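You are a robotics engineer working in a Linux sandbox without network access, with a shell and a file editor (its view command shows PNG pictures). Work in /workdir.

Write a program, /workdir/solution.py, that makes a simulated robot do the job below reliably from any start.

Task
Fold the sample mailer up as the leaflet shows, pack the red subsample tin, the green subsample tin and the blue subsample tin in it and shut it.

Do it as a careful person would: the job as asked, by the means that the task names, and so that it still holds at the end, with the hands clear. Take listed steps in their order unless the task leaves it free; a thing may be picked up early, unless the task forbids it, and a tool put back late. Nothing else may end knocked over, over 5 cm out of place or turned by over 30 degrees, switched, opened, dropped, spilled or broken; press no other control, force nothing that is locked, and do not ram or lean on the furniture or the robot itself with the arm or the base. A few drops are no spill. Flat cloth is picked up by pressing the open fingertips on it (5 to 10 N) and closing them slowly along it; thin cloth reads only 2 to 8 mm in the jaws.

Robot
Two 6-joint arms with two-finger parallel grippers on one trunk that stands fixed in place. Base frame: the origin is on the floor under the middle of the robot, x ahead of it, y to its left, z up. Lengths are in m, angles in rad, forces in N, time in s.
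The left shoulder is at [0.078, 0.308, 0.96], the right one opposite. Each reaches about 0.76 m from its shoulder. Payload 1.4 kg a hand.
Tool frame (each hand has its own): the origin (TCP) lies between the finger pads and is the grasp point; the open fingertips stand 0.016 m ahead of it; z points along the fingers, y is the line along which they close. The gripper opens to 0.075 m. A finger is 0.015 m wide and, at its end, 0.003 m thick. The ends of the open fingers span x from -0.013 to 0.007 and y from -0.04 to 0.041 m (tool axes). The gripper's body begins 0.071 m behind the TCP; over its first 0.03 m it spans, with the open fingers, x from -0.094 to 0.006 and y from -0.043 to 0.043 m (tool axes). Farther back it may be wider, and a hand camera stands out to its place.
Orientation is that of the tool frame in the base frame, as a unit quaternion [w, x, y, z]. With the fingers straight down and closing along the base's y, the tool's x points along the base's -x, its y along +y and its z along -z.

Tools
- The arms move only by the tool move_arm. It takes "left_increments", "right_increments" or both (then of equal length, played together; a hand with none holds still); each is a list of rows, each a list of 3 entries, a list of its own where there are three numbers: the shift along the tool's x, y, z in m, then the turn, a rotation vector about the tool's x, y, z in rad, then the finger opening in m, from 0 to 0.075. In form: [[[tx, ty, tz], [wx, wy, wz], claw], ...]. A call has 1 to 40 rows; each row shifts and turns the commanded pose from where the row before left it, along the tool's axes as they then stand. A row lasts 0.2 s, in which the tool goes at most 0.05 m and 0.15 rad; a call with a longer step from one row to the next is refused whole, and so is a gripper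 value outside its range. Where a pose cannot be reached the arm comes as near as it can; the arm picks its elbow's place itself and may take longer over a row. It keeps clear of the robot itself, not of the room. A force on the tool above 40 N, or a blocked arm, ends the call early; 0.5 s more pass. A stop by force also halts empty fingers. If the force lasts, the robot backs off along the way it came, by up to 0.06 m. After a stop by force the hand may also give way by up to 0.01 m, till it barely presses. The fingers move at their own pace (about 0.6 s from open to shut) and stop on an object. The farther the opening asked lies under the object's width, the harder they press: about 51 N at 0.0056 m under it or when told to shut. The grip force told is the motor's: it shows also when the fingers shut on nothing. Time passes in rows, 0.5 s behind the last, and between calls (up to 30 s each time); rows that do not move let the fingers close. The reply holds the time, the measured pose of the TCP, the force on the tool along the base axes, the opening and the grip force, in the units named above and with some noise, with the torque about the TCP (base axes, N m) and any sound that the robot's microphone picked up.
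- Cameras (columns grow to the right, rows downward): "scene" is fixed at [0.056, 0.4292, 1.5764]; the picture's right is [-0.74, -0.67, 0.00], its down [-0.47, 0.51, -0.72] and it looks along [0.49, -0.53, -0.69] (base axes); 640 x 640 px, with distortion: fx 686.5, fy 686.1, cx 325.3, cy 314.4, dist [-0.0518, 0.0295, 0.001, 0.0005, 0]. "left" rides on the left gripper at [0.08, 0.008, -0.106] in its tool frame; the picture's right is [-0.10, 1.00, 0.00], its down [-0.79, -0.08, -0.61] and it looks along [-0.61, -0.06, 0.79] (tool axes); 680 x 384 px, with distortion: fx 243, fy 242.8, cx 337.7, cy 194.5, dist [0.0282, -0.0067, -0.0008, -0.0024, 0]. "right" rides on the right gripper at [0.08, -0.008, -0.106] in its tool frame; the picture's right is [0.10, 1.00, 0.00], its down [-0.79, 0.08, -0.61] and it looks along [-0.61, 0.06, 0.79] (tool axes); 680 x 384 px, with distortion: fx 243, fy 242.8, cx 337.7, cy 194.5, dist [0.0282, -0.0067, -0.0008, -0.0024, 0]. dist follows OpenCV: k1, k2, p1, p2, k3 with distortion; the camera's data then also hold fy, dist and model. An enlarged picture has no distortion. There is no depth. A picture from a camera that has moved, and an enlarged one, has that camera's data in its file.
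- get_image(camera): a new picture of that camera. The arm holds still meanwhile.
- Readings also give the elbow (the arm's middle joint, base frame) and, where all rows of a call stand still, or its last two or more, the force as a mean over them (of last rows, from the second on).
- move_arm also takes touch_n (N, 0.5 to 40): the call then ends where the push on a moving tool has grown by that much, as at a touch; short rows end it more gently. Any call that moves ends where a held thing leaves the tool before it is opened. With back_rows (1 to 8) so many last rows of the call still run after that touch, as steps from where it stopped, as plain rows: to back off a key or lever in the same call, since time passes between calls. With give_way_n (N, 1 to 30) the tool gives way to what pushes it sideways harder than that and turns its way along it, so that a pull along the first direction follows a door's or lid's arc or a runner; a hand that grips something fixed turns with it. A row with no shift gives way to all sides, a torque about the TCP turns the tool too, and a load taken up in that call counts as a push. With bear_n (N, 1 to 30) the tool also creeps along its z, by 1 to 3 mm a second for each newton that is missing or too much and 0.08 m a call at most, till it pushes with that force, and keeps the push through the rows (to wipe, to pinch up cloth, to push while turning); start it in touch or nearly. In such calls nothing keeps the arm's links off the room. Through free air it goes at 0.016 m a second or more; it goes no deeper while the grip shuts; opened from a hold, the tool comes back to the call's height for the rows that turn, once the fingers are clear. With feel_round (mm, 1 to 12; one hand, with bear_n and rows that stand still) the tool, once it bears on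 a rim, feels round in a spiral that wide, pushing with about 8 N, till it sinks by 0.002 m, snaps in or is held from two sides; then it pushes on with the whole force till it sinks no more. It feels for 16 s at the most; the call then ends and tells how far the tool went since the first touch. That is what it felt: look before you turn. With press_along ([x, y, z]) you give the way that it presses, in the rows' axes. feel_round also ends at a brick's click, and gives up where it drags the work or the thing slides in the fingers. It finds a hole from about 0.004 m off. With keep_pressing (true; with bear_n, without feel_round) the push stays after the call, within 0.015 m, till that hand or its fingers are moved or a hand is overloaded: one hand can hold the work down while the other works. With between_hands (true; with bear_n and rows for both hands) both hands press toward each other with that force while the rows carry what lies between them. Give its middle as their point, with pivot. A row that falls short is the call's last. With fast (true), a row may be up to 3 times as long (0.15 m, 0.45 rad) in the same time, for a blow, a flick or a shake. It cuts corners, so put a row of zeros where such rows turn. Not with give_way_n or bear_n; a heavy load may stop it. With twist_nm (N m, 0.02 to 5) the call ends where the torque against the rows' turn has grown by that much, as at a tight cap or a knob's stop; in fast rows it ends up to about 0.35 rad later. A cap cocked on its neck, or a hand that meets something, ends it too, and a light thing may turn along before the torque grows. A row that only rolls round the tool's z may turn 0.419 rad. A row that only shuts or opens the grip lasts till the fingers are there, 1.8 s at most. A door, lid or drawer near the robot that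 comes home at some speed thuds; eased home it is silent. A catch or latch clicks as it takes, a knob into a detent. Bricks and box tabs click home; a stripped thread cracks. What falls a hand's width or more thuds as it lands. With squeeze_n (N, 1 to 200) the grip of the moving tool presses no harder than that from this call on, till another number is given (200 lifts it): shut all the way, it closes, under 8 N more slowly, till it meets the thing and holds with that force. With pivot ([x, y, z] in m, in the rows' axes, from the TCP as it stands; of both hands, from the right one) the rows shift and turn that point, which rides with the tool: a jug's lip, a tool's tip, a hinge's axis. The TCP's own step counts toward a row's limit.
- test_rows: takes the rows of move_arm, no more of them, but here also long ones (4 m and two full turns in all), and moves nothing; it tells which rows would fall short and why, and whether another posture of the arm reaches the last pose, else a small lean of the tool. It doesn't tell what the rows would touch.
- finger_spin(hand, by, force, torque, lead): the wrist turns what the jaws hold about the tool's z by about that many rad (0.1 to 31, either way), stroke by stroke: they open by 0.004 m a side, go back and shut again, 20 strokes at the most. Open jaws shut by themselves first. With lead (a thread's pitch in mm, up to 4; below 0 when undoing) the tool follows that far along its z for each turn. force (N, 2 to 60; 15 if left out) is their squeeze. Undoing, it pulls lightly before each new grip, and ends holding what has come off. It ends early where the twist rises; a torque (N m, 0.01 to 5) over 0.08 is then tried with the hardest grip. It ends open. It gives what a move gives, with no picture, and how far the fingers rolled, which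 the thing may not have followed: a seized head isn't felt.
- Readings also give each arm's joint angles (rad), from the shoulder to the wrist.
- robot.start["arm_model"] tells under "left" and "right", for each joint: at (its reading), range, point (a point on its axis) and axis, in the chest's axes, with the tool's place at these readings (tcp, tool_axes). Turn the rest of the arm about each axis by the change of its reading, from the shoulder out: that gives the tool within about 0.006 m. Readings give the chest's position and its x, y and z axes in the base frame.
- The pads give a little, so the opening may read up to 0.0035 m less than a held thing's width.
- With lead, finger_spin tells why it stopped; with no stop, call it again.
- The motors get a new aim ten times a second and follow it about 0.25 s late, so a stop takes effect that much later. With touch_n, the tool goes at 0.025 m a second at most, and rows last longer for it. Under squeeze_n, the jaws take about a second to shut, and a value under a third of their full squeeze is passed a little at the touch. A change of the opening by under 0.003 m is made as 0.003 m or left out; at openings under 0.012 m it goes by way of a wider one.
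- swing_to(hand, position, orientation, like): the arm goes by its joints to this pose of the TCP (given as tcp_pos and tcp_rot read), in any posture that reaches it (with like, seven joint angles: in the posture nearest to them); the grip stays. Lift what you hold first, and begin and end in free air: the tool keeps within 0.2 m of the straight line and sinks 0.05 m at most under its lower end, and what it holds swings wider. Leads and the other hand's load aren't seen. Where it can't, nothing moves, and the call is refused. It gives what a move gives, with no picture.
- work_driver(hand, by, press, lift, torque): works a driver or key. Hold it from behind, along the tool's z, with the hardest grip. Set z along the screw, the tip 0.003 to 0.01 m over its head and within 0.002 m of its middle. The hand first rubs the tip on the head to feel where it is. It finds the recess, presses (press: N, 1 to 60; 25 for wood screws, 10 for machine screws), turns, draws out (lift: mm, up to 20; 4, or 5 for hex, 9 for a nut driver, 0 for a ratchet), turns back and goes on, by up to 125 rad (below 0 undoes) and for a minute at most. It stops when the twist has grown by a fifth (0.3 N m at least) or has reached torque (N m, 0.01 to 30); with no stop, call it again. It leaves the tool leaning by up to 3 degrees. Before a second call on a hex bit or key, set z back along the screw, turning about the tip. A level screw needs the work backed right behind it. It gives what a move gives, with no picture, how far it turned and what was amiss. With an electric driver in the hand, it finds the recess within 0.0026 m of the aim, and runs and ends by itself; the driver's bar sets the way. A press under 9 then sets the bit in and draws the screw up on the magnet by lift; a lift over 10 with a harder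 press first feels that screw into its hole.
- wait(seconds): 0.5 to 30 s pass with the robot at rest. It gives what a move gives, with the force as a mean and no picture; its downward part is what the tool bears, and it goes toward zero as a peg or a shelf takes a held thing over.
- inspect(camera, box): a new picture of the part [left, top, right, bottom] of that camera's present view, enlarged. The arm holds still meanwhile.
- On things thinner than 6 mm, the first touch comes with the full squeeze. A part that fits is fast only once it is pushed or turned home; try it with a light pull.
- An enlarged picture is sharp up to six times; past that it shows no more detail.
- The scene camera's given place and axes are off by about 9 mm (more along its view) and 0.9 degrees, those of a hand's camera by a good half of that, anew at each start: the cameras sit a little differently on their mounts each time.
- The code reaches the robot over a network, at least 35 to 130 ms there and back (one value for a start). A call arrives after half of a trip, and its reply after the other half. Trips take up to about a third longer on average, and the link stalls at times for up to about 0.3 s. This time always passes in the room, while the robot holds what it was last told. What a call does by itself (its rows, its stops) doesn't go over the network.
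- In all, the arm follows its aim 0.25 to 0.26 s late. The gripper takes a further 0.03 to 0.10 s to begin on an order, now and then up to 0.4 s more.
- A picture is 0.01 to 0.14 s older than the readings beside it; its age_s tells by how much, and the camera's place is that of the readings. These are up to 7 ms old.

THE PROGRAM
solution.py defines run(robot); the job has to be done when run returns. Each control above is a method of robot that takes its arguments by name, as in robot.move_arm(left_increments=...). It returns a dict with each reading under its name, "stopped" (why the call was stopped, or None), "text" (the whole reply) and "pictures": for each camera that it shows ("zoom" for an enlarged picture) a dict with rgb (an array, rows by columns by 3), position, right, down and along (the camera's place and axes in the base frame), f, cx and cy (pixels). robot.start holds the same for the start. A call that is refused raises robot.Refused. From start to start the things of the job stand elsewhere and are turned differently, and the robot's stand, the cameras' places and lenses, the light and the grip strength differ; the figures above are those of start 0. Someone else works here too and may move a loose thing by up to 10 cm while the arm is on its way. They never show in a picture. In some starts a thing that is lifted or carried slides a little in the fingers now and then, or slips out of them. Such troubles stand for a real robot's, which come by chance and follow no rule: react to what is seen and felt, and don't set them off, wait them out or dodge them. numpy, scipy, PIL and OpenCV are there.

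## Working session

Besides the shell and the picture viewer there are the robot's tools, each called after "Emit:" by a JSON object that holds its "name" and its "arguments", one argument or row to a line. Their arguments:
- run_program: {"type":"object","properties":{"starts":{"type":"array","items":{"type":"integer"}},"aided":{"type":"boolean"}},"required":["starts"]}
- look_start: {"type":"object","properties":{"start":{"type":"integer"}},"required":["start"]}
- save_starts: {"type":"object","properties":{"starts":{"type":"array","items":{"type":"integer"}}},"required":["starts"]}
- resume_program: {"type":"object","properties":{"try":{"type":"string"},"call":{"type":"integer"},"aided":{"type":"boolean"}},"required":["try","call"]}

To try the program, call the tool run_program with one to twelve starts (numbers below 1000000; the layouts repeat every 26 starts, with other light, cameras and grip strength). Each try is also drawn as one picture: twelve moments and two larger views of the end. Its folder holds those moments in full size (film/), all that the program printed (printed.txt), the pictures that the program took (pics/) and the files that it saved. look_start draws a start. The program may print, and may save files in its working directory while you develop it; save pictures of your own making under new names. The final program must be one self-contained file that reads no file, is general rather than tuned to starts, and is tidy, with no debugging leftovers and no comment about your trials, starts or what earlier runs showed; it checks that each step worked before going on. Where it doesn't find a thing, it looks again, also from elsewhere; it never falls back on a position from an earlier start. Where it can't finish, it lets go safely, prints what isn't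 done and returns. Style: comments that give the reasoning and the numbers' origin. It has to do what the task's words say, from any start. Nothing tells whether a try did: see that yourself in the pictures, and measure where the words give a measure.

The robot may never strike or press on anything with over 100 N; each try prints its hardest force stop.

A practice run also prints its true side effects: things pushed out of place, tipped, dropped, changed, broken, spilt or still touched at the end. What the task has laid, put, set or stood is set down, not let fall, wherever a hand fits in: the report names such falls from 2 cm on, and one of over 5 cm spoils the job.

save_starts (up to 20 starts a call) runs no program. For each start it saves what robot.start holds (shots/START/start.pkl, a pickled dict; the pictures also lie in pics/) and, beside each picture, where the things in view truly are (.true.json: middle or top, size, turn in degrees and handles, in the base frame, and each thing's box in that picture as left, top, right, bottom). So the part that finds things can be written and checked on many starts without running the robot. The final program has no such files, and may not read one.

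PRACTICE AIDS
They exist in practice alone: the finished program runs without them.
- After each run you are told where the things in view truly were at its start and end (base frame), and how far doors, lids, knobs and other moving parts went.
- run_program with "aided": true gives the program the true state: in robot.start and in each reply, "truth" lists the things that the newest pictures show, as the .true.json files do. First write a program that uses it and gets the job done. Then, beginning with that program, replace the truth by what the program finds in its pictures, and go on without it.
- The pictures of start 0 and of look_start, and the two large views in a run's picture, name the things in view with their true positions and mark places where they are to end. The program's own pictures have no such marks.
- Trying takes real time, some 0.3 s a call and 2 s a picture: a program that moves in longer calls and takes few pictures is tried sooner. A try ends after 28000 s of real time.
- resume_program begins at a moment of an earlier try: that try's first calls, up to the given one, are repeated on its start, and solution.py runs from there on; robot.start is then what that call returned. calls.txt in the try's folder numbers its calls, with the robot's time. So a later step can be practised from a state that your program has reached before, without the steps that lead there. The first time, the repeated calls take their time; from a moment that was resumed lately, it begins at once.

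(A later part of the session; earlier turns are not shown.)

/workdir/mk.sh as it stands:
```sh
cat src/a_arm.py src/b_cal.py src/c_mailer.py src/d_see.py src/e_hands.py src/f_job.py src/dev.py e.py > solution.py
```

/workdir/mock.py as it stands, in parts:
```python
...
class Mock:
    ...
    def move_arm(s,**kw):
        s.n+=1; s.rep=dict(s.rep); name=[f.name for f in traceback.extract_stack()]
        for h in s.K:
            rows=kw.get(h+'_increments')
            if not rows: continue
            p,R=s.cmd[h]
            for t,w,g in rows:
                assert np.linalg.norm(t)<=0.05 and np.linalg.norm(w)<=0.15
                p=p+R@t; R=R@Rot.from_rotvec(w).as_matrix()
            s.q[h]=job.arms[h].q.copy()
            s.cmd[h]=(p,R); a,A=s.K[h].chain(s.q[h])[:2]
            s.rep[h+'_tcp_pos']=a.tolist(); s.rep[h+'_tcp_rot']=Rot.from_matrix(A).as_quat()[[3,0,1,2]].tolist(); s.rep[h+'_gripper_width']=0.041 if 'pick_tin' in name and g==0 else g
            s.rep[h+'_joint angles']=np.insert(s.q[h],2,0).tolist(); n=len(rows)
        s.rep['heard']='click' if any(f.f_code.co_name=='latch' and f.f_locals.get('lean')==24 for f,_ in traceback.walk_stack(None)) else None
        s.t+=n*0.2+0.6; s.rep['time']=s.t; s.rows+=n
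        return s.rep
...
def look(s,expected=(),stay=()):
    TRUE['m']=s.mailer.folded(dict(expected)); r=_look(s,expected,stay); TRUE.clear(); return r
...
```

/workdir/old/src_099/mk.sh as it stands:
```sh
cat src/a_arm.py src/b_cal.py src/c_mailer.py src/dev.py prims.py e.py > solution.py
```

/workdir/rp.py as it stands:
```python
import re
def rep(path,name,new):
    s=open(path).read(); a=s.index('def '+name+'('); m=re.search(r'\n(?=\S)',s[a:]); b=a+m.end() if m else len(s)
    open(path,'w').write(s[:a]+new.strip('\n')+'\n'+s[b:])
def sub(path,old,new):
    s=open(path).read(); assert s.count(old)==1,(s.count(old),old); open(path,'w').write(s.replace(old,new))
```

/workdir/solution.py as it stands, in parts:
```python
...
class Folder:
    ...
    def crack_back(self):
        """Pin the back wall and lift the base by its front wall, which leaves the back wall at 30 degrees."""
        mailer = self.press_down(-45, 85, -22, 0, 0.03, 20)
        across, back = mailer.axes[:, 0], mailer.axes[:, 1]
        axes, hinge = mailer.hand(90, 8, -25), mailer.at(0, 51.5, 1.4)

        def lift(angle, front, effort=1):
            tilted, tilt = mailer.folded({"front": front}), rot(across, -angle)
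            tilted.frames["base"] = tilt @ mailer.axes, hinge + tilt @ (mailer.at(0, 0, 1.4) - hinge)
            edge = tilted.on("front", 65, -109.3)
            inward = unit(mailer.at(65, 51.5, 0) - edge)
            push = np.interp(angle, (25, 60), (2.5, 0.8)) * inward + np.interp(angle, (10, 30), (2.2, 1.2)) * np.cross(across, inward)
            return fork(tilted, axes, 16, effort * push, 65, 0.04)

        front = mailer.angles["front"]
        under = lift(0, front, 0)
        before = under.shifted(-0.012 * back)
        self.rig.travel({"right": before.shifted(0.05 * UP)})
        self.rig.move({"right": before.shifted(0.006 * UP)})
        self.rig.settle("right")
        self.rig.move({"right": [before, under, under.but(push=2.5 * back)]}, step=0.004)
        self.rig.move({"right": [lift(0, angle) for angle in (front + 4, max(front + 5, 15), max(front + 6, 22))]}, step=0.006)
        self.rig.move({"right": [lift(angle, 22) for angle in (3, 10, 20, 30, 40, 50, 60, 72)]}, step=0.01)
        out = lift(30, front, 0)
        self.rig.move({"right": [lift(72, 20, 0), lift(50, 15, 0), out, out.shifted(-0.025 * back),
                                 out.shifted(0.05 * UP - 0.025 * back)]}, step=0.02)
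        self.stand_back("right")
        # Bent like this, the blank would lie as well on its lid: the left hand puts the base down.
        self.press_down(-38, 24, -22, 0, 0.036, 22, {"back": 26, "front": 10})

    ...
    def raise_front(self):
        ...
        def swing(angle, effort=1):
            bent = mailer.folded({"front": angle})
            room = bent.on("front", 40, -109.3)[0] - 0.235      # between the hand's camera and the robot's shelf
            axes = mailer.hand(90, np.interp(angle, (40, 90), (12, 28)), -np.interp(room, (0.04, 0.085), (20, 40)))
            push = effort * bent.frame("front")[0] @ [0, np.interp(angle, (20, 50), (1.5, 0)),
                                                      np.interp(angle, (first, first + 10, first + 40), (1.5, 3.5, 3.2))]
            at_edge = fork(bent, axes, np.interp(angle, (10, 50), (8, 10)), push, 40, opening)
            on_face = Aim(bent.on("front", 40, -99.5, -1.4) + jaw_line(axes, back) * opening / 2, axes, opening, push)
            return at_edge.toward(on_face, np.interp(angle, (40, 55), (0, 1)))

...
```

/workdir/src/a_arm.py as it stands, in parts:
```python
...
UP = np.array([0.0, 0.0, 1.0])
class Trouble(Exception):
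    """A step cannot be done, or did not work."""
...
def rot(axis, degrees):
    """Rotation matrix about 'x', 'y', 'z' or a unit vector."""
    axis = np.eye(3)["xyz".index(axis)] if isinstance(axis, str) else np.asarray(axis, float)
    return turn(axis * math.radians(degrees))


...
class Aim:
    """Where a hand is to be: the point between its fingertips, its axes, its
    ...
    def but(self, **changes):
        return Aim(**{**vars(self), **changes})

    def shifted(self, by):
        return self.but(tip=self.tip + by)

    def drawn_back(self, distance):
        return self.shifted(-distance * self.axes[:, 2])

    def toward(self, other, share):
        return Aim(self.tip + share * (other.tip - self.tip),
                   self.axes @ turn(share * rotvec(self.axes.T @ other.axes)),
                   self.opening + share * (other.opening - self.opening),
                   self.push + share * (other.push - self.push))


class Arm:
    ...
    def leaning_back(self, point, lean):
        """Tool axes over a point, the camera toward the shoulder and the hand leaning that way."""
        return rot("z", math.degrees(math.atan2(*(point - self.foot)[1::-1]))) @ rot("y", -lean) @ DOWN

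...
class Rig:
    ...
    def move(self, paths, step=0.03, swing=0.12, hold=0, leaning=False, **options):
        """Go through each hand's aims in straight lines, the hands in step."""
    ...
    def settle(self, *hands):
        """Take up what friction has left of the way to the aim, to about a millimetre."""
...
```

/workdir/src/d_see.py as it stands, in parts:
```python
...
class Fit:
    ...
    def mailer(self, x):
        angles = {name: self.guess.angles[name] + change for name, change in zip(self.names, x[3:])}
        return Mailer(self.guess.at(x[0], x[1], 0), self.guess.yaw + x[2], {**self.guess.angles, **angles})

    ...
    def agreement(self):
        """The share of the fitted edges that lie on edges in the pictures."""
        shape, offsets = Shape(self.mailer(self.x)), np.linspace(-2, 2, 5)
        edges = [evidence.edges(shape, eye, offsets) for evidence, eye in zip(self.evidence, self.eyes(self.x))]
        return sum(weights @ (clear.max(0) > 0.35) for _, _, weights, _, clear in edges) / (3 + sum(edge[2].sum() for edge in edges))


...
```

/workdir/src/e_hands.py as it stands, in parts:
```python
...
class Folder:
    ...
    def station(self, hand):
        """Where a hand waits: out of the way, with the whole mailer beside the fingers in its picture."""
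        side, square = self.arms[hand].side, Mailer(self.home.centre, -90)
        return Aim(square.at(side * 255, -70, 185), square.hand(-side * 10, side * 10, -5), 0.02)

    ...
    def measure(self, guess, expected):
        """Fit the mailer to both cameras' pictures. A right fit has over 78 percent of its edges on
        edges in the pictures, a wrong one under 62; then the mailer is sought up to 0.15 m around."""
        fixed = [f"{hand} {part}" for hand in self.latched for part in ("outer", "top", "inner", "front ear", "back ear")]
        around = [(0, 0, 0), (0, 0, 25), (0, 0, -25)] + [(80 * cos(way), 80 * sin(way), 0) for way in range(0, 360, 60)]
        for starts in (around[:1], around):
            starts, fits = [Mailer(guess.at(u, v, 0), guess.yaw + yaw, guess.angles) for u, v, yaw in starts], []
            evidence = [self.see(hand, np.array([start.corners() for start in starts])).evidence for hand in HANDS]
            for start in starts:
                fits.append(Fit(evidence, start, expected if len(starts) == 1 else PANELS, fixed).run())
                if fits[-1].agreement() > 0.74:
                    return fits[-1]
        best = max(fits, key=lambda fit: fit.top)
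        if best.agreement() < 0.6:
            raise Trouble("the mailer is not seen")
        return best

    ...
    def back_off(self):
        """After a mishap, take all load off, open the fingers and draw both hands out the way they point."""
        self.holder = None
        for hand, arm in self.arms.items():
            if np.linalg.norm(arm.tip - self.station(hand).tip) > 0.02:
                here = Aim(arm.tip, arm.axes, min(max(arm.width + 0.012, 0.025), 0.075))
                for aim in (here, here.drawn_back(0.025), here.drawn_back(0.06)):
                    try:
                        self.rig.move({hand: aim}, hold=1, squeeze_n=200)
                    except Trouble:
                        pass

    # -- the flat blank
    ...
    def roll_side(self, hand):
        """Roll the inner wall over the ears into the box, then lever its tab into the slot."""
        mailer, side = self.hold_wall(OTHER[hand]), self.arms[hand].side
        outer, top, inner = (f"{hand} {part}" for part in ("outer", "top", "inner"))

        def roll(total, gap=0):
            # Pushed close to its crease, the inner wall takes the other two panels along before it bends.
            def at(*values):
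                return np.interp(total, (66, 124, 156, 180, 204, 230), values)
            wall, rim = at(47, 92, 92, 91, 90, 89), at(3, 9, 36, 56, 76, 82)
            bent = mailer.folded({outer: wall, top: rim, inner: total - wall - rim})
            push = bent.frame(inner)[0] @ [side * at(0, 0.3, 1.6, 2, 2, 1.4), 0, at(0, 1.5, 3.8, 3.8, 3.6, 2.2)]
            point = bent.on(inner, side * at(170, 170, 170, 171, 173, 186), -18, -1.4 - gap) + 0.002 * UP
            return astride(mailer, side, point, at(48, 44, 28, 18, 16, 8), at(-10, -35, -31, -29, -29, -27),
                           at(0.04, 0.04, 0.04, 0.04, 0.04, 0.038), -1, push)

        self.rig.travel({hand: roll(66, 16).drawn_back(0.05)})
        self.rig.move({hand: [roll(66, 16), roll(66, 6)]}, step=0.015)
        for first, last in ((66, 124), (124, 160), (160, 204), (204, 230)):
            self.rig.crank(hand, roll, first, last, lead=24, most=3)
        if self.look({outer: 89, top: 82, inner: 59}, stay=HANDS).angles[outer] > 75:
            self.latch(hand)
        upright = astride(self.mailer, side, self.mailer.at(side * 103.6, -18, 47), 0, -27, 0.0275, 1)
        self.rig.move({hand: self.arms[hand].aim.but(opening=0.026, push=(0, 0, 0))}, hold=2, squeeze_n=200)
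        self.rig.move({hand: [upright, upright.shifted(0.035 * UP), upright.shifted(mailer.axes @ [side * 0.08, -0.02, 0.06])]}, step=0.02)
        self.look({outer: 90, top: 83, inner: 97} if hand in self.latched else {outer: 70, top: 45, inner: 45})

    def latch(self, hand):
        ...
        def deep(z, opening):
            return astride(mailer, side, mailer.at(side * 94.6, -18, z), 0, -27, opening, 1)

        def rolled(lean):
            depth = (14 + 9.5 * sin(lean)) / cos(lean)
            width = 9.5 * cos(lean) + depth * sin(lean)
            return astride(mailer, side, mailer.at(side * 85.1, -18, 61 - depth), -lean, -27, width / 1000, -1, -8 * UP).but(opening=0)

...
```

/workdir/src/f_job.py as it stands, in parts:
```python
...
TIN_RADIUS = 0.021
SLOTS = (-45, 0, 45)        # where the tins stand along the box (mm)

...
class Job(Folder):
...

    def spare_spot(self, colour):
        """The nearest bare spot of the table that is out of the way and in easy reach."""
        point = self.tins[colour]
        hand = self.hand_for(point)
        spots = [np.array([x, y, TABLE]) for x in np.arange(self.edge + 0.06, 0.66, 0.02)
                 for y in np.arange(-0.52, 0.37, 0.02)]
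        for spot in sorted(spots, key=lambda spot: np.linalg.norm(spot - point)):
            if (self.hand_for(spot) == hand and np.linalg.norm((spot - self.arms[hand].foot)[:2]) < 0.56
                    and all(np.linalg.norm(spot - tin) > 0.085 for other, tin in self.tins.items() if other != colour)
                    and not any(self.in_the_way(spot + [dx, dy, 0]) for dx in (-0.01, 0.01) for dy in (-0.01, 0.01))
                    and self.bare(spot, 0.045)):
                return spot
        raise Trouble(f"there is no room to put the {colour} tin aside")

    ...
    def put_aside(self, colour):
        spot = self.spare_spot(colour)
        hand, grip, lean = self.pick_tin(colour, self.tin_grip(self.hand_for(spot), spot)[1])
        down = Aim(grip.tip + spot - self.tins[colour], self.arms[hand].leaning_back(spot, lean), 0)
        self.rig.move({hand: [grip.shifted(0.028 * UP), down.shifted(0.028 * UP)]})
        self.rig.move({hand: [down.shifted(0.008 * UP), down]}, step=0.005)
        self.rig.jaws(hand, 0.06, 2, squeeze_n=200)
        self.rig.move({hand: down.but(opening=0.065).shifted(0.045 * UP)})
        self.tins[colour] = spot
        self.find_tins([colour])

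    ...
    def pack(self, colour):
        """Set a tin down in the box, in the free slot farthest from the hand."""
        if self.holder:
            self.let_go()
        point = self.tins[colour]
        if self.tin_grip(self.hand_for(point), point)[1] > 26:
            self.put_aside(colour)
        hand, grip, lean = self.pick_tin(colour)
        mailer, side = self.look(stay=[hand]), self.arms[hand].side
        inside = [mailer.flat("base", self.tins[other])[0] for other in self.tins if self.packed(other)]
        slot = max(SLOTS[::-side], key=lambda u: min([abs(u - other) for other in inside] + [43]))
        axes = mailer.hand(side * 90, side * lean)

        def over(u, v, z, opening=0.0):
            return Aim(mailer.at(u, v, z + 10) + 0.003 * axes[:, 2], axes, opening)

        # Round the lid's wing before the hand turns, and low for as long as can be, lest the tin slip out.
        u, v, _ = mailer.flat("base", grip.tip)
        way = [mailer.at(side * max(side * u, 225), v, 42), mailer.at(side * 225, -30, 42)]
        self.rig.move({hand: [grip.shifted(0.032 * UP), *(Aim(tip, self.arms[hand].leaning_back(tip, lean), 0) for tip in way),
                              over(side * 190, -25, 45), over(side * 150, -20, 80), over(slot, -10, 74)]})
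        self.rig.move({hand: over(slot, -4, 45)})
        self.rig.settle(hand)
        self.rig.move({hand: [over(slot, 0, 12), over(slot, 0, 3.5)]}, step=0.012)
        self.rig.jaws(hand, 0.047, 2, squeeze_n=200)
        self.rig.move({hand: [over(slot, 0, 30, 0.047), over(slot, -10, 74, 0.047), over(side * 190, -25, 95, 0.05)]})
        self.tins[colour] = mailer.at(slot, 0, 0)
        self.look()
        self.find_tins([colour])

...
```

```bash
cd /workdir && python3 - <<'E'
from rp import sub
H='src/e_hands.py'; J='src/f_job.py'
sub(H,"A right fit has over 78 percent of its edges on","A right fit has over 72 percent of its edges on")
sub(H,"agreement() > 0.74","agreement() > 0.68")
sub(H,"""        self.rig.move({hand: self.arms[hand].aim.but(opening=0.026, push=(0, 0, 0))}, hold=2, squeeze_n=200)
        self.rig.move({hand: [upright, upright.shifted(0.035 * UP), upright.shifted(mailer.axes @ [side * 0.08, -0.02, 0.06])]}, step=0.02)
        self.look({outer: 90, top: 83, inner: 97} if hand in self.latched else {outer: 70, top: 45, inner: 45})
""","""        # Rolled inward, this wrist is close to the other hand, so it leans back out as the fingers open.
        self.rig.move({hand: self.arms[hand].aim.toward(upright, 0.25).but(opening=0.026, push=(0, 0, 0))}, hold=2, squeeze_n=200)
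        self.rig.move({hand: [upright, upright.shifted(0.035 * UP), upright.shifted(mailer.axes @ [side * 0.08, -0.02, 0.06])]}, step=0.02)
        self.look({outer: 89.5, top: 84, inner: 95.5, f"{hand} front ear": 90, f"{hand} back ear": 90}
                  if hand in self.latched else {outer: 70, top: 45, inner: 45})
""")
sub(H,"mailer.at(side * 103.6, -18, 47), 0, -27, 0.0275, 1)","mailer.at(side * 103.6, -15, 47), 0, -24, 0.0275, 1)")
sub(H,"mailer.at(side * 94.6, -18, z), 0, -27, opening, 1)","mailer.at(side * 94.6, -15, z), 0, -24, opening, 1)")
sub(H,"mailer.at(side * 85.1, -18, 61 - depth), -lean, -27,","mailer.at(side * 85.1, -15, 61 - depth), -lean, -24,")
sub(H,"""        for hand, arm in self.arms.items():
            if np.linalg.norm(arm.tip - self.station(hand).tip) > 0.02:
                here = Aim(arm.tip, arm.axes, min(max(arm.width + 0.012, 0.025), 0.075))
                for aim in (here, here.drawn_back(0.025), here.drawn_back(0.06)):
                    try:
                        self.rig.move({hand: aim}, hold=1, squeeze_n=200)
                    except Trouble:
                        pass
""","""        # Leaning apart comes first: the robot refuses any other move of two hands that are very close.
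        loose = {hand: Aim(arm.tip, rot("x", 5 * arm.side) @ arm.axes, min(max(arm.width + 0.012, 0.025), 0.075))
                 for hand, arm in self.arms.items() if np.linalg.norm(arm.tip - self.station(hand).tip) > 0.02}
        for distance in (0, 0.025, 0.06):
            for hand, aim in loose.items():
                try:
                    self.rig.move({hand: aim.drawn_back(distance)}, hold=1, squeeze_n=200)
                except Trouble:
                    pass
""")
sub(J,"SLOTS = (-45, 0, 45) ","SLOTS = (-47, 0, 47) ")
sub(J,"""    def spare_spot(self, colour):""","""    def carry(self, hand, path, **options):
        \"\"\"Take a held tin along a path. After a stop it goes on, unless the tin has slipped out.\"\"\"
        arm = self.arms[hand]
        for _ in range(4):
            try:
                stop = self.rig.move({hand: path}, **options)
            except Trouble as trouble:
                stop = trouble
            if arm.width < 0.036:
                raise Trouble("a tin slipped out of the fingers")
            if not stop:
                return
            path = path[int(np.argmin([np.linalg.norm(aim.tip - arm.tip) for aim in path])):]
        raise Trouble("a tin cannot be carried on")

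    def spare_spot(self, colour):""")
sub(J,"""        self.rig.move({hand: [grip.shifted(0.028 * UP), down.shifted(0.028 * UP)]})
        self.rig.move({hand: [down.shifted(0.008 * UP), down]}, step=0.005)
""","""        self.carry(hand, [grip.shifted(0.022 * UP), down.shifted(0.022 * UP)])
        self.carry(hand, [down.shifted(0.008 * UP), down], step=0.005)
""")
sub(J,"""        self.rig.move({hand: [grip.shifted(0.032 * UP), *(Aim(tip, self.arms[hand].leaning_back(tip, lean), 0) for tip in way),
                              over(side * 190, -25, 45), over(side * 150, -20, 80), over(slot, -10, 74)]})
        self.rig.move({hand: over(slot, -4, 45)})
        self.rig.settle(hand)
        self.rig.move({hand: [over(slot, 0, 12), over(slot, 0, 3.5)]}, step=0.012)
""","""        self.carry(hand, [grip.shifted(0.032 * UP), *(Aim(tip, self.arms[hand].leaning_back(tip, lean), 0) for tip in way),
                          over(side * 190, -25, 45), over(side * 150, -20, 80), over(slot, -10, 74), over(slot, -4, 45)])
        self.rig.settle(hand)
        self.carry(hand, [over(slot, 0, 12), over(slot, 0, 3.5)], step=0.012)
""")
sub('mock.py',"0.041 if 'pick_tin' in name and g==0 else g","0.041 if ('pick_tin' in name or 'carry' in name) and g==0 else g")
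E
grep -n "0.022 \* UP" src/f_job.py; sh mk.sh; python3 mock.py 14 c | cut -c1-150; python3 mock.py all | grep -v " ok " | cut -c1-150
```

```text
264:        self.carry(hand, [grip.shifted(0.022 * UP), down.shifted(0.022 * UP)])
14 ok calls 404 time 897 rows 2873 pics 96
    crack_back>crack_back:r LR 20
    raise_fron>raise_front:r shelf 19, LR 17
    raise_fron>raise_front/crank:r LR 12
    roll_side>roll_side/latch:l LR 25
    roll_side>roll_side:l LR 27
    roll_side>roll_side/latch:r LR 14
    roll_side>roll_side:r LR 16
    pack>pack/let_go:l front 0, left front ear 8, left top 4, left inner 4, left outer 9
    pack>pack/carry:l lid 7, front 9, back 7, tuck 8, left top 10, left inner 8, left wing 8
    pack>pack:l lid 5, left wing 8
    pack>pack/carry:r lid 9
    pack>pack:r lid 7
    crack_back>press_down/travel:l lean 2
    crack_back>crack_back/press_down:l lean 1
    crack_back>press_down/travel:l lean 1
    raise_back>raise_back:r lean 5
    crack_back>press_down/travel:l lean 1
    raise_back>raise_back:r lean 2
```

```bash
cd /workdir && python3 - <<'E'
from rp import sub
sub('src/f_job.py',"[grip.shifted(0.022 * UP), down.shifted(0.022 * UP)]","[grip.shifted(0.028 * UP), down.shifted(0.028 * UP)]")
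E
sh mk.sh; for p in "(40, 90), (12, 28)" "(30, 80), (14, 28)" "(40, 90), (12, 33)" "(30, 80), (16, 33)"; do sed "s/(40, 90), (12, 28)/$p/" -i solution.py; echo "== $p"; python3 mock.py 14,4,17 c last=3 | grep -E "raise_fr" | cut -c1-110 | tr '\n' ';'; sh mk.sh; done
```

```text
== (40, 90), (12, 28)
    raise_fron>raise_front:r shelf 19, LR 17;    raise_fron>raise_front/crank:r LR 12;    raise_fron>raise_front/crank:r LR 12;    raise_fron>raise_front:r LR 17;    raise_fron>raise_front/crank:r LR 12;    raise_fron>raise_front:r LR 17;== (30, 80), (14, 28)
    raise_fron>raise_front:r shelf 19, LR 17;    raise_fron>raise_front/crank:r LR 12;    raise_fron>raise_front/crank:r LR 12;    raise_fron>raise_front:r LR 17;    raise_fron>raise_front/crank:r LR 12;    raise_fron>raise_front:r LR 17;== (40, 90), (12, 33)
    raise_fron>raise_front:r shelf 19, LR 17;    raise_fron>raise_front/crank:r LR 13;    raise_fron>raise_front/crank:r LR 13;    raise_fron>raise_front:r LR 17;    raise_fron>raise_front/crank:r LR 12;    raise_fron>raise_front:r LR 18;== (30, 80), (16, 33)
    raise_fron>raise_front:r shelf 19, LR 17;    raise_fron>raise_front/crank:r LR 13;    raise_fron>raise_front/crank:r LR 13;    raise_fron>raise_front:r LR 17;    raise_fron>raise_front/crank:r LR 13;    raise_fron>raise_front:r LR 18;
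```

```bash
cd /workdir && for p in "-44, 26, -22" "-44, 26, -28" "-38, 26, -30"; do sed "s/-38, 24, -22/$p/" -i solution.py; echo "== $p"; python3 mock.py 14,17 c last=3 | grep -vE " ok " | cut -c1-110 | tr '\n' ';'; sh mk.sh; done
```

```text
== -44, 26, -22
    crack_back>crack_back:r LR 20;    raise_fron>raise_front:r shelf 19, LR 20;    raise_fron>raise_front/crank:r LR 16;    crack_back>press_down/travel:l lean 1;    crack_back>crack_back:r LR 20;    raise_fron>raise_front/crank:r LR 16;    raise_fron>raise_front:r LR 21;== -44, 26, -28
    crack_back>crack_back:r LR 20;    raise_fron>raise_front:r shelf 19, LR 28;    raise_fron>raise_front/crank:r LR 23;    crack_back>press_down/travel:l lean 1;    crack_back>crack_back:r LR 20;    raise_fron>raise_front/crank:r LR 23;    raise_fron>raise_front:r LR 28;== -38, 26, -30
    crack_back>crack_back:r LR 20;    raise_fron>raise_front:r shelf 19, LR 27;    raise_fron>raise_front/crank:r LR 22;    crack_back>press_down/travel:l lean 1;    crack_back>crack_back:r LR 20;    raise_fron>raise_front/crank:r LR 22;    raise_fron>raise_front:r LR 27;
```

```bash
cd /workdir && sed -i 's/-38, 24, -22/-40, 25, -27/' src/e_hands.py && sh mk.sh && python3 mock.py all | grep -v " ok " | cut -c1-150; cat e.py
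```

```text
    crack_back>press_down/travel:l lean 2
    crack_back>crack_back/press_down:l lean 1
    crack_back>press_down/travel:l lean 1
    raise_back>raise_back:r lean 5
    crack_back>press_down/travel:l lean 1
    raise_back>raise_back:r lean 2
def run(robot): begin(robot).go()
```

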